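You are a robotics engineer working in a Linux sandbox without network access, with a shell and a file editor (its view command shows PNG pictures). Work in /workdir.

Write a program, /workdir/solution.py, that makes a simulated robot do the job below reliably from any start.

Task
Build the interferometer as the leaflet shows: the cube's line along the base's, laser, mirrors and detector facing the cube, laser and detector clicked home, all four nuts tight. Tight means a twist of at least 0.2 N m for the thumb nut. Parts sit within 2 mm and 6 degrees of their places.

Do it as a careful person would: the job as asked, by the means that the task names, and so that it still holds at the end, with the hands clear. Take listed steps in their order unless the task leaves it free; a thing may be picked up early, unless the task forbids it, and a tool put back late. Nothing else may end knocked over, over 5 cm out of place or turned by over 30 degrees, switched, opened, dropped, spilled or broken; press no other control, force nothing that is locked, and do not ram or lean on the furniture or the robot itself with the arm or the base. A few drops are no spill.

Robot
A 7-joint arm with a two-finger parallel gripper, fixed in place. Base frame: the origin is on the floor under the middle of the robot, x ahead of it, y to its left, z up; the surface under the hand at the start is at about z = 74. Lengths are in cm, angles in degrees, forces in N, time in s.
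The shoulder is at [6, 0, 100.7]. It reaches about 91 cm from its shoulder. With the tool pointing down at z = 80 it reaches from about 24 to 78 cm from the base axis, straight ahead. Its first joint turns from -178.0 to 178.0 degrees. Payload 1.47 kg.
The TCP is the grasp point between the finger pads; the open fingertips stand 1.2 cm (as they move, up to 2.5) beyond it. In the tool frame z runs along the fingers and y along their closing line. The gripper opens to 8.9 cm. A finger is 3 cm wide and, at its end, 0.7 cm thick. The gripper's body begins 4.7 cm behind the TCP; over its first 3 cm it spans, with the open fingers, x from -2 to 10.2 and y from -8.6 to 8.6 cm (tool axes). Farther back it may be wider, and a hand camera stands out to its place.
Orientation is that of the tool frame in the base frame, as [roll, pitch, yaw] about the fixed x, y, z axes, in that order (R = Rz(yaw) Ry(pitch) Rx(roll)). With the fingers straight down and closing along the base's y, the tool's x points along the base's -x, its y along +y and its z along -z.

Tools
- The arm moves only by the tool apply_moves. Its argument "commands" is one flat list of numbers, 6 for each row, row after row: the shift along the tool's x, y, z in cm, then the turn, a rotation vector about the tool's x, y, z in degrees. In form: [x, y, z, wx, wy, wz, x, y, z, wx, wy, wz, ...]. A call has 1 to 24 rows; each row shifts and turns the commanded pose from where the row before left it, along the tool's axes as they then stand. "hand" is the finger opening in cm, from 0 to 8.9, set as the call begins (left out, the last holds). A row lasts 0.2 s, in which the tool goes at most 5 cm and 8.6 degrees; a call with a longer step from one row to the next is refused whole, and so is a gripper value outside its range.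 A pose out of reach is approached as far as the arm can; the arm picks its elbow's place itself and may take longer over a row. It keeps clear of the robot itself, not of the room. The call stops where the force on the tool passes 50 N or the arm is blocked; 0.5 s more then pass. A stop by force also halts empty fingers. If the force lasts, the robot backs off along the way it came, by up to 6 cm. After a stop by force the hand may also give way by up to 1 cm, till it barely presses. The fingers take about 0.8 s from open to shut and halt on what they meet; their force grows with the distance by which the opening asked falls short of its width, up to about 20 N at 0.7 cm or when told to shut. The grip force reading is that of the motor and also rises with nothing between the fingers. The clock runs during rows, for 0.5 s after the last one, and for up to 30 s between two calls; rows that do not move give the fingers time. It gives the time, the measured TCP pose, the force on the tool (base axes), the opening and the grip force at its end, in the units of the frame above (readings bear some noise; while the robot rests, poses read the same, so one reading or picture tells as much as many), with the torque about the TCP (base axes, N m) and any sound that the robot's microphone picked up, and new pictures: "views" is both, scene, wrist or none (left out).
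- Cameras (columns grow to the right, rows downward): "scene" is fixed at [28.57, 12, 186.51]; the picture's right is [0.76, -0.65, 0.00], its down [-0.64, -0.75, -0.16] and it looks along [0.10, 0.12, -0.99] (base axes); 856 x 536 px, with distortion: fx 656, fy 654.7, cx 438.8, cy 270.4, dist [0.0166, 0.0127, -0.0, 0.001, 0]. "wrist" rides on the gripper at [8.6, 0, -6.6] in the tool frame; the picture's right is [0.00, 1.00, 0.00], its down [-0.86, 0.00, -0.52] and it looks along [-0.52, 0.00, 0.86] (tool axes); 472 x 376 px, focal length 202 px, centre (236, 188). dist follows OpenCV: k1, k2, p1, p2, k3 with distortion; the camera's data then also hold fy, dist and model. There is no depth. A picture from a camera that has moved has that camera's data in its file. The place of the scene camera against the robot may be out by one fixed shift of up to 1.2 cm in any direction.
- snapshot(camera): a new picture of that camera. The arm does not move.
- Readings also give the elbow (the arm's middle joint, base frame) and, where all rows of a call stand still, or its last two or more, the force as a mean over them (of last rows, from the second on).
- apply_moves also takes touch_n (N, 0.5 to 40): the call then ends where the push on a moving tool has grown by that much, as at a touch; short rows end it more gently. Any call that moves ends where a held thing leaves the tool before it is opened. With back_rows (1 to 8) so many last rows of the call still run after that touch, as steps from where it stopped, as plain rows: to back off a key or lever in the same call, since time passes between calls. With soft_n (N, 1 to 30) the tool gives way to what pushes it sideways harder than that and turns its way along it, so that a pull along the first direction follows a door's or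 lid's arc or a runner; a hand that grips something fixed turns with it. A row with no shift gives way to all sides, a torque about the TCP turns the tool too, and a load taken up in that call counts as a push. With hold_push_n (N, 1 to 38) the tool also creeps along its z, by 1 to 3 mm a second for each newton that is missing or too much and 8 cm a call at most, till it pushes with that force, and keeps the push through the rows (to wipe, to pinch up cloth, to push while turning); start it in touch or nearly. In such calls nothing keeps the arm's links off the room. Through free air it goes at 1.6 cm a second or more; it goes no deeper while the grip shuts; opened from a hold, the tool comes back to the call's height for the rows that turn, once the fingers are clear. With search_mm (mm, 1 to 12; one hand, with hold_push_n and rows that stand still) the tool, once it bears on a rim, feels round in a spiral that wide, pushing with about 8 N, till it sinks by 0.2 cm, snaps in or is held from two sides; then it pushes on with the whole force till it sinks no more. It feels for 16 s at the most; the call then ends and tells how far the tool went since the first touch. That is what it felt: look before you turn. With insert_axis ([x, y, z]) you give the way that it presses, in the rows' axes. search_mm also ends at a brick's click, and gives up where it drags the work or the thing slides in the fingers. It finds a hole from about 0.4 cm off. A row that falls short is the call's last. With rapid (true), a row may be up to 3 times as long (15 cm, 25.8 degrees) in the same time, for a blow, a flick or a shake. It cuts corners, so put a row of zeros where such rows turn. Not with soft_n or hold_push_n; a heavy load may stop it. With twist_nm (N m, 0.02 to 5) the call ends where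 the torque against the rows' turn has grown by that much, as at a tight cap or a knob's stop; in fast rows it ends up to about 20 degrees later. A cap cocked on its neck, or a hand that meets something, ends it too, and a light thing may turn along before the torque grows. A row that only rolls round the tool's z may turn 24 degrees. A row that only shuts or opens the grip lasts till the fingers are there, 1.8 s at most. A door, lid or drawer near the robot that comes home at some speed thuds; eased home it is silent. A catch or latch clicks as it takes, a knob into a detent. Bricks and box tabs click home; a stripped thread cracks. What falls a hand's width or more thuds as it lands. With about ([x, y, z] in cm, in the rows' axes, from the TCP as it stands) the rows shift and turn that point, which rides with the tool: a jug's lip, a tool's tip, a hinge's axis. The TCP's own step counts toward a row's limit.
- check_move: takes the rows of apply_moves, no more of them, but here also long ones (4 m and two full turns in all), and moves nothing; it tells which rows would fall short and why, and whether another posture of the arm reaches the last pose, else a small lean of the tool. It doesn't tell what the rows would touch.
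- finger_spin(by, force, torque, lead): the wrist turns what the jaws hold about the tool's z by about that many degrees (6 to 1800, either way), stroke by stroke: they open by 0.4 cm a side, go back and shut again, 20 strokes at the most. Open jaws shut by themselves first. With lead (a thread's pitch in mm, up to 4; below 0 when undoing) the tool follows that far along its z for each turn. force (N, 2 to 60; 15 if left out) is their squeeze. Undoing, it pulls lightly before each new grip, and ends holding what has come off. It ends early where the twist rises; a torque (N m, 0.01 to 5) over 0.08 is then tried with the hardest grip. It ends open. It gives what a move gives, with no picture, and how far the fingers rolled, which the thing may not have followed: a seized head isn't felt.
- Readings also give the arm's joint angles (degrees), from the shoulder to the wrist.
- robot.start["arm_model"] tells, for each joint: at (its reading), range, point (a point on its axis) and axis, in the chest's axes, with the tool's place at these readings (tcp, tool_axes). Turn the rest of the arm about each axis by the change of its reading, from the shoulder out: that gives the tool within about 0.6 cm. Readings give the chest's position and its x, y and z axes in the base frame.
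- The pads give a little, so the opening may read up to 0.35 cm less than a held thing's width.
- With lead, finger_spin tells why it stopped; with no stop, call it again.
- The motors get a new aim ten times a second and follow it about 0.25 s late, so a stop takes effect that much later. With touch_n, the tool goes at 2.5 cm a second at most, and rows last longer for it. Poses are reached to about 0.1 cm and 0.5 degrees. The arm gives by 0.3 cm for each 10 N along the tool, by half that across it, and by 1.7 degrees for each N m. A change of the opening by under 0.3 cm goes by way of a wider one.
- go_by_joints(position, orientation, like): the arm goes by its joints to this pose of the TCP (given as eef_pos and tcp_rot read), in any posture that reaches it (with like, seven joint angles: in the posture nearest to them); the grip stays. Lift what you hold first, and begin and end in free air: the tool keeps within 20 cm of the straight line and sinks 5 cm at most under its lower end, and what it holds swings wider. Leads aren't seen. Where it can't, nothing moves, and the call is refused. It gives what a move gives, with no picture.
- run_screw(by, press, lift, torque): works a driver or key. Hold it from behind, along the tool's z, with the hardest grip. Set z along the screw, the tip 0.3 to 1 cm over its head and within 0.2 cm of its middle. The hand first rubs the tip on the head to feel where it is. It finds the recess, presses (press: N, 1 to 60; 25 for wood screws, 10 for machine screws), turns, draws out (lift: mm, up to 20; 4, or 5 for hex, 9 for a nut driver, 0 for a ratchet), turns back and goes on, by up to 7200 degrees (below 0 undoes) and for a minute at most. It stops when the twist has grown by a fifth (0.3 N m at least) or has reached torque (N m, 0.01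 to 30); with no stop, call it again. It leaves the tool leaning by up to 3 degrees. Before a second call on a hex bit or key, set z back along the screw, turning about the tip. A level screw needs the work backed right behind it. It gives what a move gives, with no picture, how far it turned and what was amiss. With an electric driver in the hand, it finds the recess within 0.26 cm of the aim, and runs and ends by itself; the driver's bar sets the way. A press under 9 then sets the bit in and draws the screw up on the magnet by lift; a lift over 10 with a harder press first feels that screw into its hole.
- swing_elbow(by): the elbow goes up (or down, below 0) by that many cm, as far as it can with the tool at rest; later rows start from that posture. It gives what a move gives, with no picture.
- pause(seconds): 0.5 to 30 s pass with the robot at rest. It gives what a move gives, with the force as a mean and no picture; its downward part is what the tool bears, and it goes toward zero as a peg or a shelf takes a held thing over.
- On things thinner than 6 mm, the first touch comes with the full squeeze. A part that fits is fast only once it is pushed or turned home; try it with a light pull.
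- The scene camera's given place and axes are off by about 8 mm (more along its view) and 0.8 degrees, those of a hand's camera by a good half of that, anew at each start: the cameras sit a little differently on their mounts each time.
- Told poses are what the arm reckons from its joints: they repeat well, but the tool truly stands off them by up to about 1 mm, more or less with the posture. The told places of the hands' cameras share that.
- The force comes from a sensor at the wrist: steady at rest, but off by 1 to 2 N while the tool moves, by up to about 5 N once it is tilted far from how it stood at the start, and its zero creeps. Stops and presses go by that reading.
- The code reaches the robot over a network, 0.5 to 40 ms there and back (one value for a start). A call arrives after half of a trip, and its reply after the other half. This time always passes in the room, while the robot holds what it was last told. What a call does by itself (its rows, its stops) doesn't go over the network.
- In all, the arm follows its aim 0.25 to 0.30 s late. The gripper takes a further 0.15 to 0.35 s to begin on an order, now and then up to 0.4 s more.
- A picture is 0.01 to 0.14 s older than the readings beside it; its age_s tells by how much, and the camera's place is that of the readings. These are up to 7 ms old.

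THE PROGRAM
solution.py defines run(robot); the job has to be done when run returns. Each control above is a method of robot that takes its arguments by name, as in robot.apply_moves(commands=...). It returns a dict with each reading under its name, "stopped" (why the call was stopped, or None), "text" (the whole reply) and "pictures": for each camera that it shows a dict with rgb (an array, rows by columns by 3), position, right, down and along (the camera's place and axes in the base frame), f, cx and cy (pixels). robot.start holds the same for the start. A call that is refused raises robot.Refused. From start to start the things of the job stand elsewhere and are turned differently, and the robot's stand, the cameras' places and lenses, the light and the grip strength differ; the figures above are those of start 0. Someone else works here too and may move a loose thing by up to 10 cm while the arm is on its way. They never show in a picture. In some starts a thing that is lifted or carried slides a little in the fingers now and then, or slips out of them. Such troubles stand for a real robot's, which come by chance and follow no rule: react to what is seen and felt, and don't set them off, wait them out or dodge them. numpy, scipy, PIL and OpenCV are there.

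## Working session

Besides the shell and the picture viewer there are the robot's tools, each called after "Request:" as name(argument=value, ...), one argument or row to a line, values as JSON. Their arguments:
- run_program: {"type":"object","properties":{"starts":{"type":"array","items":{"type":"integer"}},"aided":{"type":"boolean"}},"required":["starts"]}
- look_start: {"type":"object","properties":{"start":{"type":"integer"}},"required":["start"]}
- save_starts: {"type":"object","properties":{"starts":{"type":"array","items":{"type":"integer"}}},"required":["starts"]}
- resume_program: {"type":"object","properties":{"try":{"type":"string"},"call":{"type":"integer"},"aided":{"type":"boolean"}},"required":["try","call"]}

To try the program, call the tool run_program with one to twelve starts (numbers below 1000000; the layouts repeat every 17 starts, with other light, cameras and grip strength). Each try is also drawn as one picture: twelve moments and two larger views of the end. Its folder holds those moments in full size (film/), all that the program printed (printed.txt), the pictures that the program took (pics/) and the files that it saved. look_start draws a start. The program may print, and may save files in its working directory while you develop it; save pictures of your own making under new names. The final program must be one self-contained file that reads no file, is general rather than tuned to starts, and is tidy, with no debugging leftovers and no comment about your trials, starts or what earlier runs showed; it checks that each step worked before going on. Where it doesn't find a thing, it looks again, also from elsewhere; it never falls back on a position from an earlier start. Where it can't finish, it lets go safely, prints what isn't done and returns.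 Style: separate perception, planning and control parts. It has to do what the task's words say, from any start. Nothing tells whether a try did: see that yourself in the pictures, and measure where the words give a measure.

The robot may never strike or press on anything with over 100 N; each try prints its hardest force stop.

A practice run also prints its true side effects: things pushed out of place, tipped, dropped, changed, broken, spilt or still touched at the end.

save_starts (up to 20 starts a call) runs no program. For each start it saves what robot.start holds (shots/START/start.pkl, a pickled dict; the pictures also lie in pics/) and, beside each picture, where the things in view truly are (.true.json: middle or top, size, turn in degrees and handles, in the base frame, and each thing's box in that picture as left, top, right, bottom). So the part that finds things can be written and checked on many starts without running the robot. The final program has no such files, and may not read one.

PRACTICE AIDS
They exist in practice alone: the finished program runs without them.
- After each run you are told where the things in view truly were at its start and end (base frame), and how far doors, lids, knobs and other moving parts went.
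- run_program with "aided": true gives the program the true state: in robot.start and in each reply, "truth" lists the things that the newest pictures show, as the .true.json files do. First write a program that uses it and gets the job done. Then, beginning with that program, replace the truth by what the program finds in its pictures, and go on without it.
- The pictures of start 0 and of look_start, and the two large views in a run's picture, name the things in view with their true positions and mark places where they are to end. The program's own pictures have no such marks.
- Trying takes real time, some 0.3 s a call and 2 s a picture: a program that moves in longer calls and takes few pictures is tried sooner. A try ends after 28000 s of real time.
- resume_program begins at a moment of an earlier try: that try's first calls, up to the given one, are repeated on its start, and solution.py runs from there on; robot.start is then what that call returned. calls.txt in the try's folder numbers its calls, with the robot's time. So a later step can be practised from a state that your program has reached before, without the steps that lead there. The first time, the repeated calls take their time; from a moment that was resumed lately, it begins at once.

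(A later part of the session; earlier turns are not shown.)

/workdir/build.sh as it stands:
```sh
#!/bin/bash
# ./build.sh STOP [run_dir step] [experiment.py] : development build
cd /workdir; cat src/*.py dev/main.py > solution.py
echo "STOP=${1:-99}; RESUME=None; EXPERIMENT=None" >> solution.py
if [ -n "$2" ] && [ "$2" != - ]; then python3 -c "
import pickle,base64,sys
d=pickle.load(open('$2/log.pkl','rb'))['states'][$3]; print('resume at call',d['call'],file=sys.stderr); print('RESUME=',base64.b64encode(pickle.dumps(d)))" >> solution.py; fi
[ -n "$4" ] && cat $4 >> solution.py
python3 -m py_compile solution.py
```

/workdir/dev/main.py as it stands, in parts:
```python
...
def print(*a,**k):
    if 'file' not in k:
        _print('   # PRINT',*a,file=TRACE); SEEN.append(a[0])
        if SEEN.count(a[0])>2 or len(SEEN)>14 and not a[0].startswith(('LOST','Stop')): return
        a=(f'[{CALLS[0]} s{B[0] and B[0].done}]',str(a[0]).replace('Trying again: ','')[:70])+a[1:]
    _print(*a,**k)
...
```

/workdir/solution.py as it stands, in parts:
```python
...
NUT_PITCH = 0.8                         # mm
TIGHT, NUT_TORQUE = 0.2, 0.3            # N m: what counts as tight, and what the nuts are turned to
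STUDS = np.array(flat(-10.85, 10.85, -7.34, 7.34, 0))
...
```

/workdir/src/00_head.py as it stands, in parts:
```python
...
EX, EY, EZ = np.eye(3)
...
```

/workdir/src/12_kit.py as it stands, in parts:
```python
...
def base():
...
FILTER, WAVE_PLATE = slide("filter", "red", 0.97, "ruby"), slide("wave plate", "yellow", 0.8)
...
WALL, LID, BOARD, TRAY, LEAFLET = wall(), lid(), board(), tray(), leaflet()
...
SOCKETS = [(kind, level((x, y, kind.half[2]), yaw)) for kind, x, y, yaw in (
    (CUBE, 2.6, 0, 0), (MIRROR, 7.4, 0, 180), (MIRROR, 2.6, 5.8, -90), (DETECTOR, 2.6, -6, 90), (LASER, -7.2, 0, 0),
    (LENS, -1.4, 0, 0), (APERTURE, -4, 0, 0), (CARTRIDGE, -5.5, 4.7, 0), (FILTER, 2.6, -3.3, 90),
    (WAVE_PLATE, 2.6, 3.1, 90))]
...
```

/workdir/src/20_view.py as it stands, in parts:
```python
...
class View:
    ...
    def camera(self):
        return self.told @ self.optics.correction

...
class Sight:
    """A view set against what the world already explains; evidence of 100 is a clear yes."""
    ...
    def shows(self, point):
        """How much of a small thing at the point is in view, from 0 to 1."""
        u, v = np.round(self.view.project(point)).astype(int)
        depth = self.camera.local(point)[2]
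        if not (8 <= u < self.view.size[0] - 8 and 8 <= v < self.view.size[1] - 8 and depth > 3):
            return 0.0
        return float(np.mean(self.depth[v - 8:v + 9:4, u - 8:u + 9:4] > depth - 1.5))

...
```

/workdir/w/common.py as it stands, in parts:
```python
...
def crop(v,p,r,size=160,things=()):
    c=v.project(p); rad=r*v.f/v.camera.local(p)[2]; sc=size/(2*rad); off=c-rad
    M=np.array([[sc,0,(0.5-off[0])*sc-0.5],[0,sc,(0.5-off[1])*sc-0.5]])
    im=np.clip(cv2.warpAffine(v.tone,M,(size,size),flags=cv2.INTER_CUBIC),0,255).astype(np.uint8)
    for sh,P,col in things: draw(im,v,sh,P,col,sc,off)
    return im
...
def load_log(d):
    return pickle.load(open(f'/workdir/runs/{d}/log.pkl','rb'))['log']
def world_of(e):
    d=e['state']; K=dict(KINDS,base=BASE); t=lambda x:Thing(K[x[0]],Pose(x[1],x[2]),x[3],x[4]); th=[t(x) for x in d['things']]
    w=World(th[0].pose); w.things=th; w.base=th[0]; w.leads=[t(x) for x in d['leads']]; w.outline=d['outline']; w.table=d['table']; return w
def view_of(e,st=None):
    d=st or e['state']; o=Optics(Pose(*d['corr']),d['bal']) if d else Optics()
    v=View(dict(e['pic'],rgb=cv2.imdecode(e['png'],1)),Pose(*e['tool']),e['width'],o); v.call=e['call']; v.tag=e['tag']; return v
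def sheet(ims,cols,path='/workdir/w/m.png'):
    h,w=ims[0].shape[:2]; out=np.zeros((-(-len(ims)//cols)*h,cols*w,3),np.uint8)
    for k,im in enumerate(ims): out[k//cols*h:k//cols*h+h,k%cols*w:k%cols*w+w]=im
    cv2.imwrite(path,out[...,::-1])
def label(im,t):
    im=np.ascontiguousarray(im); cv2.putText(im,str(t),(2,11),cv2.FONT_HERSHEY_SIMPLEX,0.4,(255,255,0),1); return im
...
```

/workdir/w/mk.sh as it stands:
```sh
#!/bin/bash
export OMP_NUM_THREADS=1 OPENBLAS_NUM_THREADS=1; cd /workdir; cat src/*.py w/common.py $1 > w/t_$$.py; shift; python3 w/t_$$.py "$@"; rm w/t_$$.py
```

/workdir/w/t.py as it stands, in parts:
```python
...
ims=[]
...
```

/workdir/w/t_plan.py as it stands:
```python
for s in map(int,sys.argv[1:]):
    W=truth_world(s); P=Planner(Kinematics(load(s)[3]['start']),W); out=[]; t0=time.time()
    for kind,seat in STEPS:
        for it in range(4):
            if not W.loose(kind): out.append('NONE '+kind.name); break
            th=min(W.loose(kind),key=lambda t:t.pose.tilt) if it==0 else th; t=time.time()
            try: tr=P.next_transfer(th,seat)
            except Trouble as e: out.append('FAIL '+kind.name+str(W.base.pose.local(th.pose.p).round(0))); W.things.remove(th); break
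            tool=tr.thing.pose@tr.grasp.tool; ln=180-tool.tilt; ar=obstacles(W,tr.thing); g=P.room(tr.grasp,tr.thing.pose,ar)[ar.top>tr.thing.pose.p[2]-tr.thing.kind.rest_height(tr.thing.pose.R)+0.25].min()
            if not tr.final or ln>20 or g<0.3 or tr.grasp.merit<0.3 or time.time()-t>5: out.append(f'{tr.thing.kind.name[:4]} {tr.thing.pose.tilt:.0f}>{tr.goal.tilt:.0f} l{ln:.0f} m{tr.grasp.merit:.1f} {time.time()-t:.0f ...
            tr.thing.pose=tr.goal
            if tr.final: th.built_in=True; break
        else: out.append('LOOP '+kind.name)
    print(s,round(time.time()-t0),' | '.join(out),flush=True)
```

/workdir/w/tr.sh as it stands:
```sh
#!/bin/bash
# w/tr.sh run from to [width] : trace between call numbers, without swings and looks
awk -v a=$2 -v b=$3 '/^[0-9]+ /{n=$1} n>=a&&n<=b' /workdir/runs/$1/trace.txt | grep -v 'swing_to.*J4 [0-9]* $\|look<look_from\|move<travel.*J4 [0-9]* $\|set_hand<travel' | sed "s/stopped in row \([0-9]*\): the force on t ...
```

Request:
resume_program(
  try="015_start38",
  call=811,
  aided=true,
)

```text
start 38: the program ran to its end; ended at 1854 s after 97 calls; force stops 0; side effects: none; picture: runs/017_start38/film.png
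truly, at the start (base frame, cm): beam splitter cube middle [45.1, 12.5, 75.1], turned 125.0 degrees; aperture slide middle [39.8, 23.3, 75.4], turned -11.0 degrees; lens slide middle [39.8, 35.6, 75.4], turned 135.0 degrees; mirror mount middle [60.1, 26.1, 74.9], turned 70.0 degrees; mirror mount middle [45.4, 6.3, 75.4], turned 131.0 degrees; wave plate slide middle [58.4, 48.9, 75.4], turned 90.0 degrees; filter slide middle [45.5, 49.2, 75.4], turned 4.0 degrees; drying cartridge middle [41.8, 20.9, 75.1], turned 84.0 degrees; housing wall middle [81.4, 30.7, 75.8], turned 3.0 degrees; clear lid middle [68.6, -26.7, 75.3], turned -91.0 degrees; corner sleeve middle [47.5, -7.0, 75.8], turned 67.0 degrees; corner sleeve middle [73.6, 2.3, 75.8], turned 34.0 degrees; corner sleeve middle [50.8, -32.6, 76.2], turned -121.0 degrees; corner sleeve middle [63.0, -45.3, 75.8], turned -83.0 degrees; laser module middle [52.3, 48.9, 75.3], turned -132.0 degrees; detector module middle [73.7, 7.3, 75.4], turned 37.0 degrees
truly, at the end (base frame, cm): beam splitter cube middle [61.4, -2.6, 76.9], turned -90.0 degrees; aperture slide middle [61.5, 4.0, 77.2], turned -90.0 degrees; lens slide middle [61.5, 1.4, 77.2], turned -90.0 degrees; mirror mount middle [67.5, -2.6, 77.2], turned 0.0 degrees; mirror mount middle [61.5, -7.6, 77.2], turned -90.0 degrees; wave plate slide middle [63.8, -2.6, 76.9], turned 0.0 degrees; filter slide middle [58.2, -2.6, 77.2], turned 0.0 degrees; drying cartridge middle [66.2, 5.5, 77.1], turned -41.0 degrees; housing wall middle [61.4, 0.0, 77.2], turned 90.0 degrees; clear lid middle [61.5, 0.0, 80.4], turned -90.0 degrees; corner sleeve middle [54.2, 10.8, 77.2], turned 168.0 degrees; corner sleeve middle [54.2, -10.8, 77.2], turned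 54.0 degrees; corner sleeve middle [68.7, 10.8, 77.2], turned -53.0 degrees; corner sleeve middle [68.8, -10.8, 77.2], turned -92.0 degrees; laser module middle [61.5, 7.2, 77.2], turned -90.0 degrees; detector module middle [55.6, -2.6, 77.2], turned -89.0 degrees
[839] ! spin 0.0 : 1100.0|strokes: 7 74.7 75.0
[841] ! spin 0.0 : 900.0|strokes: 6 75.1 -29.0
[846] ! spin 0.0 : 441.0|strokes: 10 80.2 77.0
[851] ! spin 0.3 : 10.0|strokes: 2|stopped: the twist at the wrist rose to th 80.2 77.0
[852] ! entry {'name': 'thumb nut', 'centre': [54.2, 10.8, 80.2], 'size': [2.5, 2.5, 1.4], 'yaw': 77.0, 'tilt': 0, 'foot_top_z': [79.5, 80.9]}
[857] ! spin 0.0 : 561.0|strokes: 8 80.2 64.0
[862] ! spin 0.3 : 232.0|strokes: 4|stopped: the twist at the wrist rose to t 80.2 68.0
[891] ! undo 3:-0.02:68.0 6:-0.10:68.0 8:-0.20:68.0 12:-0.17:69.0 14:-0.25:69.0 18:-0.18:69.0 20:-0.15:69.0 24:-0.16:-29.0 26:-0.13:-29.0 30:-0.08:-29.0 33:-0.05:-29.0 36:-0.04:-29.0
[896] ! spin 0.3 : 202.0|strokes: 4|stopped: the twist at the wrist rose to t 80.2 69.0
[908] ==== end done 16 t 1854 real 632
```

```bash
cd /workdir; sed -i 's/TIGHT, NUT_TORQUE = 0.2, 0.3 /TIGHT, NUT_TORQUE = 0.2, 0.27/' src/12_kit.py && grep -n "TIGHT, NUT" src/12_kit.py && timeout 500 w/mk.sh w/t_plan.py 6 2>&1 | tail -3 | cut -c1-200; ./build.sh 99 && python3 -m pyflakes solution.py 2>/dev/null | head
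```

```text
174:TIGHT, NUT_TORQUE = 0.2, 0.27           # N m: what counts as tight, and what the nuts are turned to
6 14 mirr 79>0 l31 m-2.0 0s | dete 80>0 l36 m-2.2 1s | cart 90>90 l0 m1.7 5s | cart 90>0 l30 m-1.3 0s | nut 0>0 l0 m0.5 0s
```

Request:
run_program(
  starts=[34,35,36,39,42,43,44,45,46,47,48,57],
)

```text
start 34: the program ran to its end; ended at 2421 s after 983 calls; force stops 0; side effects: none; picture: runs/018_start34/film.png
truly, at the start (base frame, cm): beam splitter cube middle [22.3, 58.4, 75.1], turned 139.0 degrees; aperture slide middle [8.1, 54.6, 75.4], turned 159.0 degrees; lens slide middle [15.3, 36.9, 75.4], turned -31.0 degrees; mirror mount middle [35.1, 34.1, 74.9], turned -10.0 degrees; mirror mount middle [17.9, 33.5, 74.9], turned -135.0 degrees; wave plate slide middle [26.2, 42.4, 76.2], turned -16.0 degrees; filter slide middle [34.6, 41.4, 74.4], turned -169.0 degrees; drying cartridge middle [24.6, 50.1, 75.1], turned -45.0 degrees; housing wall middle [37.5, 53.0, 75.8], turned -50.0 degrees; clear lid middle [73.0, 14.3, 75.3], turned -49.0 degrees; corner sleeve middle [32.3, 24.5, 75.8], turned -38.0 degrees; corner sleeve middle [63.1, 35.8, 75.8], turned 38.0 degrees; corner sleeve middle [55.4, 3.7, 76.2], turned -71.0 degrees; corner sleeve middle [69.7, -13.7, 75.8], turned -172.0 degrees; laser module middle [20.8, 44.9, 76.1], turned -142.0 degrees; detector module middle [39.5, 22.5, 75.4], turned -83.0 degrees
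truly, at the end (base frame, cm): beam splitter cube middle [52.4, 27.5, 76.9], turned 135.0 degrees; aperture slide middle [47.7, 32.2, 77.2], turned -46.0 degrees; lens slide middle [49.6, 30.3, 77.2], turned -45.0 degrees; mirror mount middle [55.9, 24.0, 77.2], turned -45.0 degrees; mirror mount middle [56.6, 31.8, 77.2], turned 45.0 degrees; wave plate slide middle [54.6, 29.7, 77.2], turned -135.0 degrees; filter slide middle [50.0, 25.2, 77.2], turned -135.0 degrees; drying cartridge middle [49.9, 36.5, 77.1], turned -64.0 degrees; housing wall middle [50.6, 29.3, 77.2], turned 135.0 degrees; clear lid middle [50.5, 29.4, 80.4], turned -45.0 degrees; corner sleeve middle [37.7, 31.8, 77.2], turned -42.0 degrees; corner sleeve middle [53.0, 16.5, 77.2], turned -174.0 degrees; corner sleeve middle [48.0, 42.2, 77.2], turned -150.0 degrees; corner sleeve middle [63.3, 26.9, 77.2], turned -54.0 degrees; laser module middle [45.4, 34.4, 77.1], turned -45.0 degrees; detector module middle [48.2, 23.3, 77.3], turned -46.0 degrees
[396 s7] no way to take hold of the cartridge.
[402 s7] no way to take hold of the cartridge.
[721 s14] a move ended early: the pose is out of reach.
[732 s14] the wall is no longer where it was.
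[983] ==== end done 20 t 2421 real 2192

start 35: the program ran to its end; ended at 1952 s after 777 calls; force stops 0; side effects: none; picture: runs/018_start35/film.png
truly, at the start (base frame, cm): beam splitter cube middle [18.2, 40.0, 75.1], turned 178.0 degrees; aperture slide middle [46.1, 53.1, 75.4], turned -173.0 degrees; lens slide middle [21.4, 69.9, 75.4], turned 177.0 degrees; mirror mount middle [32.6, 38.7, 76.2], turned -137.0 degrees; mirror mount middle [13.7, 44.7, 75.4], turned -126.0 degrees; wave plate slide middle [42.1, 43.3, 75.4], turned -127.0 degrees; filter slide middle [18.9, 63.6, 75.4], turned 153.0 degrees; drying cartridge middle [33.8, 27.0, 75.3], turned 10.0 degrees; housing wall middle [40.5, 66.2, 75.8], turned -125.0 degrees; clear lid middle [80.2, 15.6, 75.3], turned -49.0 degrees; corner sleeve middle [59.8, 48.3, 75.8], turned 160.0 degrees; corner sleeve middle [57.7, -0.9, 75.8], turned 31.0 degrees; corner sleeve middle [73.9, -13.6, 75.8], turned -40.0 degrees; corner sleeve middle [67.1, 7.9, 76.2], turned -176.0 degrees; laser module middle [53.4, 53.7, 75.3], turned 138.0 degrees; detector module middle [46.1, 47.0, 75.4], turned 0.0 degrees
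truly, at the end (base frame, cm): beam splitter cube middle [55.9, 31.0, 76.9], turned 135.0 degrees; aperture slide middle [51.2, 35.7, 77.2], turned 134.0 degrees; lens slide middle [53.1, 33.8, 77.2], turned -45.0 degrees; mirror mount middle [60.2, 35.2, 77.2], turned 45.0 degrees; mirror mount middle [59.4, 27.5, 77.2], turned -45.0 degrees; wave plate slide middle [58.1, 33.2, 77.2], turned -135.0 degrees; filter slide middle [53.5, 28.7, 77.2], turned -135.0 degrees; drying cartridge middle [53.5, 40.0, 77.1], turned -11.0 degrees; housing wall middle [54.0, 32.8, 77.2], turned -45.0 degrees; clear lid middle [54.1, 32.8, 80.4], turned -45.0 degrees; corner sleeve middle [41.3, 35.4, 77.2], turned -150.0 degrees; corner sleeve middle [56.5, 20.0, 77.2], turned 126.0 degrees; corner sleeve middle [66.9, 30.3, 77.2], turned 70.0 degrees; corner sleeve middle [51.6, 45.7, 77.2], turned -168.0 degrees; laser module middle [49.0, 38.0, 77.1], turned -46.0 degrees; detector module middle [51.7, 26.8, 77.2], turned -45.0 degrees
[193 s4] the laser is no longer where it was.
[560 s14] no clear way for the arm.
[777] ==== end done 20 t 1952 real 1819

start 36: the program ran to its end; ended at 1897 s after 785 calls; force stops 0; side effects: none; picture: runs/018_start36/film.png
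truly, at the start (base frame, cm): beam splitter cube middle [4.5, 72.3, 75.1], turned 140.0 degrees; aperture slide middle [19.7, 75.5, 75.4], turned -93.0 degrees; lens slide middle [-3.6, 64.4, 75.4], turned -154.0 degrees; mirror mount middle [-4.2, 55.8, 75.4], turned 75.0 degrees; mirror mount middle [8.9, 42.1, 75.4], turned -60.0 degrees; wave plate slide middle [10.6, 60.7, 76.2], turned -134.0 degrees; filter slide middle [19.9, 37.1, 75.4], turned 116.0 degrees; drying cartridge middle [-8.9, 61.9, 75.3], turned -116.0 degrees; housing wall middle [31.5, 63.6, 75.8], turned 40.0 degrees; clear lid middle [76.8, 18.3, 75.3], turned -54.0 degrees; corner sleeve middle [33.2, 21.4, 75.8], turned 74.0 degrees; corner sleeve middle [27.6, 24.5, 75.8], turned -164.0 degrees; corner sleeve middle [46.8, 4.1, 75.8], turned -113.0 degrees; corner sleeve middle [53.8, 30.3, 75.8], turned 121.0 degrees; laser module middle [22.6, 30.6, 75.3], turned 97.0 degrees; detector module middle [25.3, 75.7, 75.4], turned 114.0 degrees
truly, at the end (base frame, cm): beam splitter cube middle [41.8, 38.1, 76.9], turned -45.0 degrees; aperture slide middle [37.1, 42.7, 77.2], turned -45.0 degrees; lens slide middle [38.9, 40.8, 77.2], turned -45.0 degrees; mirror mount middle [46.0, 42.3, 77.2], turned 45.0 degrees; mirror mount middle [45.3, 34.5, 77.2], turned -45.0 degrees; wave plate slide middle [44.0, 40.2, 77.2], turned -135.0 degrees; filter slide middle [39.4, 35.7, 77.2], turned -135.0 degrees; drying cartridge middle [39.4, 47.1, 77.1], turned -109.0 degrees; housing wall middle [39.9, 39.9, 77.2], turned -45.0 degrees; clear lid middle [40.0, 39.9, 80.4], turned -45.0 degrees; corner sleeve middle [42.3, 27.0, 77.2], turned 98.0 degrees; corner sleeve middle [27.1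, 42.4, 77.2], turned 14.0 degrees; corner sleeve middle [37.4, 52.7, 77.2], turned -98.0 degrees; corner sleeve middle [52.7, 37.4, 77.2], turned 138.0 degrees; laser module middle [34.8, 45.0, 77.1], turned -45.0 degrees; detector module middle [37.6, 33.9, 77.2], turned -45.0 degrees
[785] ==== end done 20 t 1897 real 1739

start 39: the program ran to its end; ended at 2302 s after 905 calls; force stops 0; side effects: none; picture: runs/018_start39/film.png
truly, at the start (base frame, cm): beam splitter cube middle [13.4, 35.8, 75.1], turned -65.0 degrees; aperture slide middle [9.8, 63.7, 75.4], turned -101.0 degrees; lens slide middle [35.7, 41.6, 75.2], turned -55.0 degrees; mirror mount middle [17.4, 67.6, 75.4], turned -75.0 degrees; mirror mount middle [33.7, 26.6, 75.4], turned 23.0 degrees; wave plate slide middle [29.7, 32.5, 74.4], turned -47.0 degrees; filter slide middle [7.2, 54.3, 75.4], turned -110.0 degrees; drying cartridge middle [27.1, 28.0, 75.3], turned 152.0 degrees; housing wall middle [32.4, 62.8, 75.8], turned 130.0 degrees; clear lid middle [71.1, 16.6, 75.3], turned -45.0 degrees; corner sleeve middle [51.3, 6.0, 76.2], turned -56.0 degrees; corner sleeve middle [42.2, 19.3, 75.8], turned -140.0 degrees; corner sleeve middle [48.7, 8.5, 76.2], turned -13.0 degrees; corner sleeve middle [55.6, -6.3, 75.8], turned 40.0 degrees; laser module middle [38.3, 23.3, 75.3], turned 150.0 degrees; detector module middle [33.4, 20.8, 75.4], turned 138.0 degrees
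truly, at the end (base frame, cm): beam splitter cube middle [48.8, 31.0, 76.9], turned -45.0 degrees; aperture slide middle [44.1, 35.6, 77.2], turned 135.0 degrees; lens slide middle [45.9, 33.7, 77.2], turned 135.0 degrees; mirror mount middle [53.0, 35.2, 77.2], turned 46.0 degrees; mirror mount middle [52.3, 27.5, 77.2], turned -45.0 degrees; wave plate slide middle [50.9, 33.2, 77.2], turned -134.0 degrees; filter slide middle [46.5, 28.6, 77.2], turned 46.0 degrees; drying cartridge middle [46.3, 40.0, 77.1], turned 105.0 degrees; housing wall middle [47.0, 32.8, 77.2], turned 135.0 degrees; clear lid middle [46.9, 32.9, 80.4], turned -44.0 degrees; corner sleeve middle [59.7, 30.4, 77.2], turned 163.0 degrees; corner sleeve middle [34.1, 35.1, 77.2], turned -23.0 degrees; corner sleeve middle [49.5, 20.0, 77.2], turned 96.0 degrees; corner sleeve middle [44.3, 45.6, 77.2], turned -157.0 degrees; laser module middle [41.8, 37.8, 77.1], turned -45.0 degrees; detector module middle [44.6, 26.8, 77.2], turned -44.0 degrees
[624 s14] a move ended early: the pose is out of reach.
[634 s14] a move ended early: the pose is out of reach.
[905] ==== end done 20 t 2302 real 1994

start 42: the program ran to its end; ended at 1924 s after 768 calls; force stops 0; side effects: none; picture: runs/018_start42/film.png
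truly, at the start (base frame, cm): beam splitter cube middle [27.7, 34.6, 75.1], turned 75.0 degrees; aperture slide middle [24.7, 23.7, 75.4], turned -22.0 degrees; lens slide middle [26.6, 19.1, 75.4], turned 157.0 degrees; mirror mount middle [37.8, 38.5, 75.4], turned -163.0 degrees; mirror mount middle [62.0, 0.0, 75.4], turned -9.0 degrees; wave plate slide middle [29.8, -2.9, 75.4], turned 177.0 degrees; filter slide middle [26.6, 27.9, 74.4], turned 18.0 degrees; drying cartridge middle [31.9, 2.2, 75.3], turned 122.0 degrees; housing wall middle [61.8, 27.0, 75.8], turned 69.0 degrees; clear lid middle [57.3, -46.2, 75.3], turned 1.0 degrees; corner sleeve middle [40.0, -46.1, 76.2], turned -112.0 degrees; corner sleeve middle [36.3, -48.9, 76.2], turned 167.0 degrees; corner sleeve middle [28.0, -22.4, 75.8], turned -24.0 degrees; corner sleeve middle [30.0, -15.3, 75.8], turned -114.0 degrees; laser module middle [33.7, -7.3, 75.3], turned 136.0 degrees; detector module middle [27.2, 2.3, 75.4], turned -40.0 degrees
truly, at the end (base frame, cm): beam splitter cube middle [46.4, -12.6, 76.9], turned -90.0 degrees; aperture slide middle [46.4, -6.0, 77.2], turned 90.0 degrees; lens slide middle [46.4, -8.6, 77.2], turned -90.0 degrees; mirror mount middle [52.4, -12.6, 77.2], turned 0.0 degrees; mirror mount middle [46.4, -17.6, 77.2], turned -90.0 degrees; wave plate slide middle [49.5, -12.6, 77.2], turned 180.0 degrees; filter slide middle [43.1, -12.6, 77.2], turned 180.0 degrees; drying cartridge middle [51.1, -4.5, 77.1], turned 11.0 degrees; housing wall middle [46.4, -10.0, 77.2], turned -90.0 degrees; clear lid middle [46.4, -9.9, 80.4], turned -90.0 degrees; corner sleeve middle [53.7, -20.8, 77.2], turned -60.0 degrees; corner sleeve middle [53.6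, 0.9, 77.2], turned -50.0 degrees; corner sleeve middle [39.1, -20.9, 77.2], turned 14.0 degrees; corner sleeve middle [39.0, 0.8, 77.2], turned 46.0 degrees; laser module middle [46.4, -2.8, 77.1], turned -90.0 degrees; detector module middle [40.5, -12.6, 77.2], turned -90.0 degrees
[767] ==== end done 20 t 1924 real 1746

start 43: the program ran to its end; ended at 2153 s after 820 calls; force stops 0; side effects: none; picture: runs/018_start43/film.png
truly, at the start (base frame, cm): beam splitter cube middle [39.4, 32.9, 75.1], turned -2.0 degrees; aperture slide middle [35.3, 18.6, 75.4], turned 104.0 degrees; lens slide middle [32.9, 34.8, 74.4], turned 63.0 degrees; mirror mount middle [29.6, 22.3, 75.4], turned -43.0 degrees; mirror mount middle [21.3, 26.6, 76.2], turned -128.0 degrees; wave plate slide middle [10.3, 53.8, 75.4], turned 79.0 degrees; filter slide middle [31.4, 15.5, 75.4], turned 27.0 degrees; drying cartridge middle [26.9, 44.3, 75.3], turned 82.0 degrees; housing wall middle [38.1, 50.7, 75.8], turned -40.0 degrees; clear lid middle [78.9, 8.1, 75.3], turned -47.0 degrees; corner sleeve middle [76.9, -18.0, 75.8], turned 105.0 degrees; corner sleeve middle [69.1, -6.8, 76.2], turned -176.0 degrees; corner sleeve middle [44.0, 12.1, 75.8], turned 14.0 degrees; corner sleeve middle [55.6, -12.4, 75.8], turned -146.0 degrees; laser module middle [38.1, 12.3, 75.3], turned -111.0 degrees; detector module middle [19.3, 50.4, 75.4], turned -154.0 degrees
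truly, at the end (base frame, cm): beam splitter cube middle [52.3, 20.4, 76.9], turned 134.0 degrees; aperture slide middle [47.7, 25.1, 77.2], turned -45.0 degrees; lens slide middle [49.5, 23.3, 77.2], turned 134.0 degrees; mirror mount middle [55.9, 16.9, 77.2], turned -45.0 degrees; mirror mount middle [56.6, 24.7, 77.2], turned 45.0 degrees; wave plate slide middle [54.5, 22.6, 77.2], turned 44.0 degrees; filter slide middle [50.0, 18.1, 77.2], turned 44.0 degrees; drying cartridge middle [50.0, 29.5, 77.1], turned 100.0 degrees; housing wall middle [50.5, 22.3, 77.2], turned -45.0 degrees; clear lid middle [50.6, 22.2, 80.4], turned -45.0 degrees; corner sleeve middle [63.3, 19.7, 77.2], turned 174.0 degrees; corner sleeve middle [48.1, 35.1, 77.2], turned 95.0 degrees; corner sleeve middle [37.7, 24.8, 77.2], turned 2.0 degrees; corner sleeve middle [53.0, 9.4, 77.2], turned -23.0 degrees; laser module middle [45.4, 27.4, 77.1], turned -46.0 degrees; detector module middle [48.2, 16.3, 77.2], turned -46.0 degrees
[820] ==== end done 20 t 2153 real 2027

start 44: the program ran to its end; ended at 1169 s after 724 calls; force stops 0; side effects: none; picture: runs/018_start44/film.png
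truly, at the start (base frame, cm): beam splitter cube middle [34.5, 27.6, 75.1], turned 65.0 degrees; aperture slide middle [1.4, 52.6, 74.4], turned -139.0 degrees; lens slide middle [46.1, 54.6, 75.4], turned 151.0 degrees; mirror mount middle [9.7, 40.8, 75.4], turned 130.0 degrees; mirror mount middle [22.8, 34.2, 75.4], turned 34.0 degrees; wave plate slide middle [39.4, 16.6, 75.4], turned 30.0 degrees; filter slide middle [0.3, 58.3, 75.4], turned -7.0 degrees; drying cartridge middle [34.0, 15.5, 75.3], turned -173.0 degrees; housing wall middle [28.1, 64.4, 75.8], turned -52.0 degrees; clear lid middle [71.5, 18.7, 75.3], turned -45.0 degrees; corner sleeve middle [61.1, 37.8, 75.8], turned 136.0 degrees; corner sleeve middle [53.8, -5.5, 75.8], turned -70.0 degrees; corner sleeve middle [41.1, 21.4, 75.8], turned -123.0 degrees; corner sleeve middle [60.1, 28.1, 75.8], turned -63.0 degrees; laser module middle [28.2, 32.0, 75.3], turned -123.0 degrees; detector module middle [18.7, 74.6, 75.4], turned -41.0 degrees
truly, at the end (base frame, cm): beam splitter cube middle [45.3, 34.6, 76.9], turned 135.0 degrees; aperture slide middle [40.7, 39.3, 77.2], turned -45.0 degrees; lens slide middle [42.5, 37.4, 77.2], turned -44.0 degrees; mirror mount middle [54.1, 42.8, 74.9], turned -41.0 degrees; mirror mount middle [48.9, 31.0, 77.2], turned -45.0 degrees; wave plate slide middle [47.5, 36.8, 77.2], turned 45.0 degrees; filter slide middle [43.0, 32.2, 77.2], turned 45.0 degrees; drying cartridge middle [42.9, 43.6, 77.1], turned -38.0 degrees; housing wall middle [35.2, 57.4, 78.3], turned -54.0 degrees; clear lid middle [71.5, 18.7, 75.3], turned -45.0 degrees; corner sleeve middle [30.7, 38.9, 77.2], turned 173.0 degrees; corner sleeve middle [41.0, 49.3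, 77.2], turned -120.0 degrees; corner sleeve middle [46.0, 23.6, 77.2], turned 118.0 degrees; corner sleeve middle [56.3, 33.9, 77.2], turned -128.0 degrees; laser module middle [38.4, 41.5, 77.1], turned -45.0 degrees; detector module middle [41.1, 30.4, 77.2], turned -45.0 degrees
[301 s6] a swing ended early: the held thing left the tool; the commanded pose 
[617 s14] a swing ended early: the held thing left the tool; the commanded pose 
[628 s14] The wall is not where it was thought to be; looking over the bench aga
[663 s14] The wall is not where it was thought to be; looking over the bench aga
[723 s14] LOST the wall was not found
[724] ==== end done 14 t 1170 real 852

start 45: the program ran to its end; ended at 2008 s after 850 calls; force stops 0; side effects: none; picture: runs/018_start45/film.png
truly, at the start (base frame, cm): beam splitter cube middle [13.3, 45.6, 75.1], turned 102.0 degrees; aperture slide middle [40.3, 42.6, 74.4], turned 158.0 degrees; lens slide middle [35.8, 25.7, 75.4], turned 38.0 degrees; mirror mount middle [33.3, 31.1, 75.4], turned 178.0 degrees; mirror mount middle [69.5, 40.3, 75.4], turned -125.0 degrees; wave plate slide middle [41.4, 15.6, 75.4], turned 53.0 degrees; filter slide middle [43.2, 54.1, 75.4], turned -70.0 degrees; drying cartridge middle [38.2, 28.4, 75.3], turned 125.0 degrees; housing wall middle [29.1, 65.4, 75.8], turned -54.0 degrees; clear lid middle [85.1, 21.4, 75.3], turned -129.0 degrees; corner sleeve middle [50.7, 16.6, 75.8], turned 163.0 degrees; corner sleeve middle [75.2, -11.1, 75.8], turned 163.0 degrees; corner sleeve middle [62.6, -7.2, 75.8], turned -21.0 degrees; corner sleeve middle [72.0, 6.1, 76.2], turned -27.0 degrees; laser module middle [38.1, 22.5, 75.3], turned -136.0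 degrees; detector module middle [48.1, 48.5, 75.4], turned 105.0 degrees
truly, at the end (base frame, cm): beam splitter cube middle [55.9, 31.0, 76.9], turned 135.0 degrees; aperture slide middle [51.2, 35.7, 77.2], turned -45.0 degrees; lens slide middle [53.0, 33.8, 77.2], turned -45.0 degrees; mirror mount middle [60.1, 35.3, 77.2], turned 45.0 degrees; mirror mount middle [59.4, 27.5, 77.2], turned -45.0 degrees; wave plate slide middle [58.1, 33.2, 77.2], turned -135.0 degrees; filter slide middle [53.5, 28.7, 77.2], turned 45.0 degrees; drying cartridge middle [53.5, 40.1, 77.1], turned -73.0 degrees; housing wall middle [54.1, 32.8, 77.2], turned -45.0 degrees; clear lid middle [54.1, 32.8, 80.4], turned -45.0 degrees; corner sleeve middle [41.2, 35.4, 77.2], turned 86.0 degrees; corner sleeve middle [66.8, 30.3, 77.2], turned -65.0 degrees; corner sleeve middle [51.6, 45.7, 77.2], turned -71.0 degrees; corner sleeve middle [56.5, 20.0, 77.2], turned -98.0 degrees; laser module middle [49.0, 38.0, 77.1], turned -45.0 degrees; detector module middle [51.7, 26.8, 77.2], turned -45.0 degrees
[850] ==== end done 20 t 2008 real 1810

start 46: the program ran to its end; ended at 2314 s after 920 calls; force stops 0; side effects: none; picture: runs/018_start46/film.png
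truly, at the start (base frame, cm): beam splitter cube middle [20.8, 44.4, 75.9], turned 120.0 degrees; aperture slide middle [29.3, 29.4, 75.4], turned -22.0 degrees; lens slide middle [45.2, 51.2, 75.4], turned -33.0 degrees; mirror mount middle [28.7, 22.8, 75.4], turned 128.0 degrees; mirror mount middle [31.4, 43.3, 74.9], turned -83.0 degrees; wave plate slide middle [11.0, 40.3, 75.4], turned 82.0 degrees; filter slide middle [20.0, 27.8, 75.4], turned 58.0 degrees; drying cartridge middle [6.6, 62.1, 75.3], turned -37.0 degrees; housing wall middle [31.8, 56.6, 75.8], turned -45.0 degrees; clear lid middle [86.2, 18.5, 75.3], turned 56.0 degrees; corner sleeve middle [64.2, 29.4, 75.8], turned -139.0 degrees; corner sleeve middle [42.3, 18.7, 75.8], turned -30.0 degrees; corner sleeve middle [69.8, 24.9, 75.8], turned 20.0 degrees; corner sleeve middle [59.1, 10.4, 76.2], turned -53.0 degrees; laser module middle [17.7, 31.9, 75.3], turned 76.0 degrees; detector module middle [23.1, 40.3, 76.2], turned -70.0 degrees
truly, at the end (base frame, cm): beam splitter cube middle [48.8, 31.1, 76.9], turned 135.0 degrees; aperture slide middle [44.1, 35.7, 77.2], turned -45.0 degrees; lens slide middle [46.0, 33.9, 77.2], turned 134.0 degrees; mirror mount middle [52.3, 27.5, 77.2], turned -45.0 degrees; mirror mount middle [53.1, 35.3, 77.2], turned 45.0 degrees; wave plate slide middle [51.0, 33.2, 77.2], turned 45.0 degrees; filter slide middle [46.5, 28.7, 77.2], turned 45.0 degrees; drying cartridge middle [46.4, 40.1, 77.1], turned -36.0 degrees; housing wall middle [47.0, 32.9, 77.2], turned -45.0 degrees; clear lid middle [46.9, 32.8, 80.4], turned -45.0 degrees; corner sleeve middle [49.5, 20.1, 77.2], turned -106.0 degrees; corner sleeve middle [34.1, 35.3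, 77.2], turned -157.0 degrees; corner sleeve middle [59.8, 30.5, 77.2], turned -169.0 degrees; corner sleeve middle [44.5, 45.7, 77.2], turned 175.0 degrees; laser module middle [41.9, 38.0, 77.1], turned -45.0 degrees; detector module middle [44.7, 26.9, 77.3], turned -45.0 degrees
[645 s15] the lid did not go into its place.
[676 s15] a move ended early: stopped in row 6: the held thing left the tool; th
[920] ==== end done 20 t 2314 real 2053

start 47: the program ran to its end; ended at 1872 s after 751 calls; force stops 0; side effects: none; picture: runs/018_start47/film.png
truly, at the start (base frame, cm): beam splitter cube middle [29.4, 25.9, 75.1], turned -117.0 degrees; aperture slide middle [27.1, 66.2, 75.4], turned -23.0 degrees; lens slide middle [23.9, 22.2, 75.4], turned -90.0 degrees; mirror mount middle [-2.6, 48.6, 75.4], turned 109.0 degrees; mirror mount middle [31.2, 16.3, 75.4], turned -105.0 degrees; wave plate slide middle [7.3, 60.9, 75.4], turned 32.0 degrees; filter slide middle [21.5, 25.9, 75.4], turned -180.0 degrees; drying cartridge middle [23.5, 63.2, 75.3], turned 0.0 degrees; housing wall middle [30.7, 49.6, 75.8], turned 137.0 degrees; clear lid middle [70.6, 12.6, 75.3], turned -41.0 degrees; corner sleeve middle [62.1, -13.8, 75.8], turned -102.0 degrees; corner sleeve middle [49.4, 10.1, 76.2], turned 17.0 degrees; corner sleeve middle [40.2, 8.3, 75.8], turned -18.0 degrees; corner sleeve middle [72.9, -7.3, 75.8], turned 36.0 degrees; laser module middle [4.2, 40.0, 75.3], turned 179.0 degrees; detector module middle [17.5, 34.5, 76.2], turned -50.0 degrees
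truly, at the end (base frame, cm): beam splitter cube middle [45.3, 27.5, 76.9], turned -45.0 degrees; aperture slide middle [40.6, 32.2, 77.2], turned 135.0 degrees; lens slide middle [42.5, 30.3, 77.2], turned -45.0 degrees; mirror mount middle [49.6, 31.7, 77.2], turned 45.0 degrees; mirror mount middle [48.8, 23.9, 77.2], turned -45.0 degrees; wave plate slide middle [47.5, 29.7, 77.2], turned -135.0 degrees; filter slide middle [42.9, 25.2, 77.2], turned 45.0 degrees; drying cartridge middle [42.9, 36.6, 77.1], turned -45.0 degrees; housing wall middle [43.4, 29.4, 77.2], turned 135.0 degrees; clear lid middle [43.3, 29.3, 80.4], turned -45.0 degrees; corner sleeve middle [41.0, 42.2, 77.2], turned 68.0 degrees; corner sleeve middle [45.9, 16.5, 77.2], turned 37.0 degrees; corner sleeve middle [30.7, 31.8, 77.2], turned 87.0 degrees; corner sleeve middle [56.3, 26.9, 77.2], turned -17.0 degrees; laser module middle [38.4, 34.4, 77.1], turned -45.0 degrees; detector module middle [41.1, 23.3, 77.2], turned -45.0 degrees
[751] ==== end done 20 t 1872 real 1795

start 48: the program ran to its end; ended at 2084 s after 883 calls; force stops 0; side effects: none; picture: runs/018_start48/film.png
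truly, at the start (base frame, cm): beam splitter cube middle [-0.5, 57.0, 75.1], turned 133.0 degrees; aperture slide middle [31.1, 20.7, 75.4], turned 42.0 degrees; lens slide middle [40.1, 48.9, 75.4], turned -79.0 degrees; mirror mount middle [18.1, 29.1, 75.4], turned -148.0 degrees; mirror mount middle [24.4, 27.8, 75.4], turned 12.0 degrees; wave plate slide middle [6.2, 56.4, 76.2], turned 108.0 degrees; filter slide middle [25.1, 38.6, 74.4], turned 48.0 degrees; drying cartridge middle [16.9, 70.0, 75.3], turned 133.0 degrees; housing wall middle [28.1, 61.3, 75.8], turned -47.0 degrees; clear lid middle [63.0, 19.2, 75.3], turned -45.0 degrees; corner sleeve middle [27.9, 23.9, 75.8], turned -15.0 degrees; corner sleeve middle [40.4, 15.5, 75.8], turned -48.0 degrees; corner sleeve middle [36.1, 19.2, 75.8], turned -15.0 degrees; corner sleeve middle [59.7, -4.5, 76.2], turned -173.0 degrees; laser module middle [47.6, 44.6, 75.3], turned -42.0 degrees; detector module middle [6.4, 38.8, 75.4], turned -19.0 degrees
truly, at the end (base frame, cm): beam splitter cube middle [41.7, 31.0, 76.9], turned -45.0 degrees; aperture slide middle [37.0, 35.7, 77.2], turned 135.0 degrees; lens slide middle [38.8, 33.8, 77.2], turned 135.0 degrees; mirror mount middle [45.9, 35.3, 77.2], turned 45.0 degrees; mirror mount middle [45.2, 27.5, 77.2], turned -44.0 degrees; wave plate slide middle [43.9, 33.2, 77.2], turned 45.0 degrees; filter slide middle [39.4, 28.7, 77.2], turned 46.0 degrees; drying cartridge middle [39.3, 40.1, 77.1], turned 124.0 degrees; housing wall middle [39.8, 32.8, 77.2], turned -45.0 degrees; clear lid middle [39.9, 32.9, 80.4], turned -45.0 degrees; corner sleeve middle [27.1, 35.3, 77.2], turned -125.0 degrees; corner sleeve middle [42.3, 20.0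, 77.2], turned -113.0 degrees; corner sleeve middle [52.7, 30.4, 77.2], turned 52.0 degrees; corner sleeve middle [37.3, 45.6, 77.2], turned -74.0 degrees; laser module middle [34.8, 37.9, 77.1], turned -45.0 degrees; detector module middle [37.5, 26.8, 77.2], turned -45.0 degrees
[620 s14] the wall has slid in the fingers.
[631 s14] The wall is not where it was thought to be; looking over the bench aga
[883] ==== end done 20 t 2084 real 1826

start 57: the program ran to its end; ended at 2411 s after 1016 calls; force stops 0; side effects: none; picture: runs/018_start57/film.png
truly, at the start (base frame, cm): beam splitter cube middle [36.3, 25.9, 75.1], turned -129.0 degrees; aperture slide middle [39.7, 5.0, 75.4], turned -68.0 degrees; lens slide middle [53.7, 38.6, 75.4], turned -138.0 degrees; mirror mount middle [40.8, 14.2, 74.9], turned -10.0 degrees; mirror mount middle [71.7, 3.9, 75.4], turned 66.0 degrees; wave plate slide middle [43.5, -5.2, 75.4], turned -102.0 degrees; filter slide middle [40.3, 31.2, 76.2], turned -166.0 degrees; drying cartridge middle [54.0, 31.1, 75.1], turned 98.0 degrees; housing wall middle [65.1, 29.6, 75.8], turned -85.0 degrees; clear lid middle [66.4, -30.0, 75.3], turned 85.0 degrees; corner sleeve middle [35.4, -25.7, 75.8], turned -140.0 degrees; corner sleeve middle [44.0, 4.6, 75.8], turned 179.0 degrees; corner sleeve middle [53.1, -47.3, 75.8], turned -163.0 degrees; corner sleeve middle [53.0, -34.9, 75.8], turned 129.0 degrees; laser module middle [45.0, 46.5, 75.3], turned 158.0 degrees; detector module middle [52.4, 20.9, 75.8], turned -172.0 degrees
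truly, at the end (base frame, cm): beam splitter cube middle [56.5, -2.7, 76.9], turned -90.0 degrees; aperture slide middle [56.4, 3.9, 77.2], turned 90.0 degrees; lens slide middle [56.5, 1.3, 77.2], turned -90.0 degrees; mirror mount middle [62.4, -2.7, 77.2], turned 0.0 degrees; mirror mount middle [56.4, -7.6, 77.2], turned -90.0 degrees; wave plate slide middle [59.6, -2.7, 77.2], turned 180.0 degrees; filter slide middle [53.2, -2.6, 77.2], turned 0.0 degrees; drying cartridge middle [61.2, 5.4, 77.1], turned -148.0 degrees; housing wall middle [56.4, -0.1, 77.2], turned -90.0 degrees; clear lid middle [56.5, -0.1, 80.4], turned -90.0 degrees; corner sleeve middle [49.1, -10.8, 77.2], turned 22.0 degrees; corner sleeve middle [49.2, 10.8, 77.2], turned -141.0 degrees; corner sleeve middle [63.8, 10.8, 77.2], turned 90.0 degrees; corner sleeve middle [63.7, -10.8, 77.2], turned -81.0 degrees; laser module middle [56.5, 7.2, 77.1], turned -90.0 degrees; detector module middle [50.5, -2.6, 77.2], turned -91.0 degrees
[235 s3] no clear way for the arm.
[268 s3] a swing ended early: the held thing left the tool; the commanded pose 
[454 s7] no way to take hold of the cartridge.
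[460 s7] no way to take hold of the cartridge.
[610 s10] a swing ended early: the held thing left the tool; the commanded pose 
[774 s14] a move ended early: the pose is out of reach.
[935 s18] a move ended early: stopped in row 5: the held thing left the tool; th
[1016] ==== end done 20 t 2411 real 2028
```

```bash
cd /workdir
grep -n "====\|PRINT" runs/015_start38/trace.txt | sed -n '10,22p' | cut -c1-120; cat > w/t1.py <<'E'
L=load_log('015_start38'); ims=[]
for e in L:
    if not e['state'] or e['state']['done']<9: continue
    W=world_of(e); v=view_of(e); P=W.base.pose@SOCKETS[9][1]
    if Sight(v,W,W.things).shows(P.p)>0.8 and np.linalg.norm(v.camera.p-P.p)<24 and e['state']['done']<17:
        ims.append(label(crop(v,P.p,3,110,[(WAVE_PLATE.shape,P,(0,255,0))]),f"{e['call']} s{e['state']['done']}"))
print(len(ims)); sheet(ims[:40],10)
E
w/mk.sh w/t1.py
```

```text
666:   # ==== step 8 filter t 819 real 810
717:   # ==== step 9 wave plate t 872 real 856
741:   # PRINT Trying again: a swing ended early: the held thing left the tool; the commanded pose is now the measured o
809:   # ==== step 10 sleeve t 986 real 941
860:   # ==== step 11 sleeve t 1048 real 993
911:   # ==== step 12 sleeve t 1114 real 1047
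960:   # ==== step 13 sleeve t 1174 real 1099
1010:   # ==== step 14 wall t 1244 real 1175
1094:   # ==== step 15 lid t 1356 real 1253
1141:   # ==== step 16 nut t 1406 real 1287
1184:   # PRINT Trying again: the nut did not come tight: the arm has no room for the strokes.
1191:   # PRINT Trying again: the nut could not be lifted.
1228:   # ==== step 17 nut t 1736 real 1621
25
```

View /workdir/w/m.png

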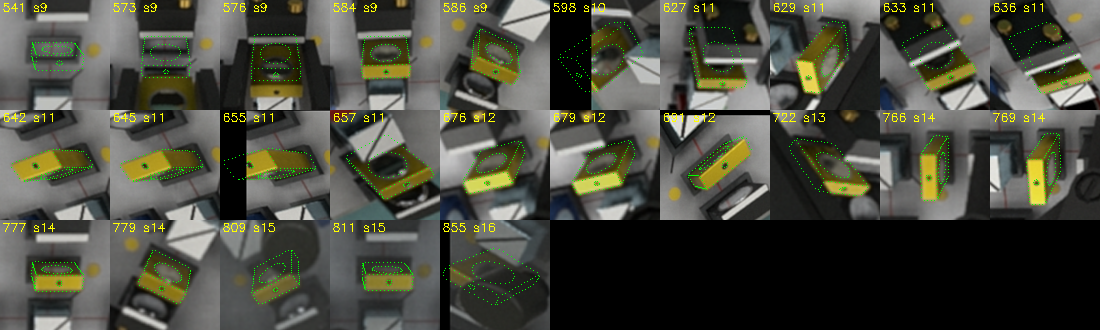

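```bash
cd /workdir && cat > w/t1.py <<'E'
ims=[]
for run in ('015_start38','016_start38'):
    L=load_log(run); got=[]
    for e in L:
        if not e['state'] or e['state']['done']<16: continue
        W=world_of(e); v=view_of(e); P=W.base.pose@SOCKETS[9][1]
        if Sight(v,W,[t for t in W.things if t.kind is not WALL]).shows(P.p+EZ)>0.8 and np.linalg.norm(v.camera.p-P.p)<26:
            got.append(label(crop(v,P.p,3,110,[(WAVE_PLATE.shape,P,(0,255,0))]),f"{run[:3]} {e['call']}"))
    got=got[::max(1,len(got)//9)][:10] if len(got)>10 else got
    ims+=got+[np.zeros((110,110,3),np.uint8)]*(10-len(got))
sheet(ims,10)
E
w/mk.sh w/t1.py; cp w/m.png w/m2.png; python3 - <<'E'
import cv2
a=cv2.imread('/workdir/w/m2.png'); a=cv2.convertScaleAbs(a,alpha=1.7); cv2.imwrite('/workdir/w/m.png',a)
E
w/tr.sh 018_start44 296 304 200 | grep -v '# match' | head -14;  w/tr.sh 018_start44 604 632 200 | grep -v '# match' | head -40
```

```text
296 478 glide<pick<carry_out {'touch_n': 5} 8 [25.93,32.59,77.36] e [-0.01,0.01,0.03] [0.1,0.1,0.2] F [-0.5,-0.1,-0.2] [0.0,-0.08,0] w 3.39 J4 147 
297 480 set_hand<pick<carry_out {'hand': 0.0} 1 [25.93,32.58,77.35] e [-0.01,0,0.02] [0.1,0.1,0.2] F [-0.34,-0.08,0.01] [0.0,-0.05,0] w 2.42 J4 147 
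   # closed 2.42 2.4 27.7 [-0.3,-0.1,0]
298 480 look<look<pick {'views': 'wrist'} 1 [25.93,32.59,77.35] e [-0.01,0.01,0.02] [0.1,0.1,0.2] F [-0.39,-0.08,-0.02] [0.0,-0.06,0] w 2.42 J4 147 
   # hand ['[-0.09  0.02  0.06] [ 0.05 -1.54 -0.02] 0.78','[-0.27  0.03  0.23] [ 0.27  1.45 -0.53] 0.74']
299 482 glide<move<lift {'touch_n': 7} 5 [25.96,32.55,79.87] e [0.02,-0.03,0.04] [0.1,0.1,0.2] F [-0.5,-0.2,-0.1] [0.02,-0.08,0] w 2.42 J4 147 
301 488 swing_to<swing_along<travel  0 [38.6,38.82,84.2] e [12.64,6.27,0.19] [-0.3,0.7,158.7] F [0.2,-0.6,0] [0.06,0.01,0] w 0.0 J4 118 stopped: the held thing left the tool ANCHOR
   # PRINT Trying again: a swing ended early: the held thing left the tool ANCHOR.
302 488 set_hand<set_aside<recover {'hand': 0.0} 1 [38.62,38.87,84.29] e [0.02,0.05,0.09] [-0.1,0.1,-0.1] F [-0.27,-0.14,-0.13] [0.02,-0.06,-0.01] w 0.0 J4 118 
303 490 glide<note_fall<set_aside  3 [38.58,38.82,87.03] e [-0.04,-0.05,0.02] [0.0,0,0] F [-0.3,0,0.1] [-0.01,-0.06,-0.01] w 0.0 J4 117 
   # large wall [-0.   -0.    0.02] q0.64 e0.65 t0.0
   # plan wall True lean 0 t0 w0.4/0.9 m1.38 [-0.    7.7   2.11]
611 996 look<look<pick {'views': 'wrist'} 1 [22.11,59.68,81.92] e [0.02,0.02,-0.02] [0,-0.1,-0.1] F [-0.04,-0.01,-0.49] [0.0,0.01,0] w 0.88 J4 89 
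   # last look [-0.   -0.03  0.01] 0.0 q0.74 e0.53
612 999 glide<pick<carry_out {'touch_n': 5} 8 [22.12,59.68,77.93] e [0.03,0.02,-0.01] [0,-0.1,-0.1] F [-0.1,-0.2,-0.2] [0.02,-0.02,0.01] w 0.88 J4 90 
613 1000 set_hand<pick<carry_out {'hand': 0.0} 1 [22.11,59.66,77.91] e [0.02,0,-0.03] [0,-0.1,0] F [-0.17,-0.26,-0.32] [-0.07,-0.04,-0.07] w 0.32 J4 90 
   # closed 0.32 0.4 25.2 [-0.4,-0.5,-0.4]
614 1001 look<look<pick {'views': 'wrist'} 1 [22.12,59.68,77.91] e [0.03,0.02,-0.03] [0,-0.1,-0.1] F [-0.17,-0.35,-0.23] [-0.13,-0.1,0.03] w 0.32 J4 90 
   # hand ['[ 0.02 -0.   -0.14] [0.   0.26 0.  ] 0.66','[0.08 0.01 0.3 ] [ 0.05 -1.58  0.04] 0.45']
615 1002 glide<move<lift {'touch_n': 7} 5 [22.1,59.67,80.44] e [0.01,0.01,0] [0,0,-0.1] F [0.0,0.1,-2.6] [-0.13,0.12,-0.01] w 0.32 J4 89 
617 1006 swing_to<swing_along<travel  0 [38.12,30.88,86.01] e [16.02,-28.79,0] [0.1,0.2,-6.8] F [0.1,0.1,-0.3] [-0.03,0.01,0.01] w 0.0 J4 131 stopped: the held thing left the tool ANCHOR
   # PRINT Trying again: a swing ended early: the held thing left the tool ANCHOR.
618 1006 set_hand<set_aside<recover {'hand': 0.0} 1 [38.12,30.89,86.0] e [0.0,0.01,-0.01] [-0.1,0,0] F [-0.05,0.04,-0.57] [-0.03,-0.02,0] w 0.0 J4 131 
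619 1008 glide<note_fall<set_aside  7 [38.08,30.89,92.02] e [-0.04,0,0.01] [0.1,0,0] F [-0.3,0,-0.5] [0.0,-0.05,0] w 0.0 J4 127 
   # base [-0.02  0.02 -0.  ] -0.00 e0.74
   # large options 0.18 0.15 0.15 t22
   # large options 0.18 0.11 0.18 t16
   # large options 0.18 0.15 0.17 t14
   # large options 0.18 0.13 0.15 t14
   # large wall [ 2.33 -0.59 -0.  ] q-0.77 e0.18 t0.0
   # PRINT The wall is not where it was thought to be; looking over the bench again.
```

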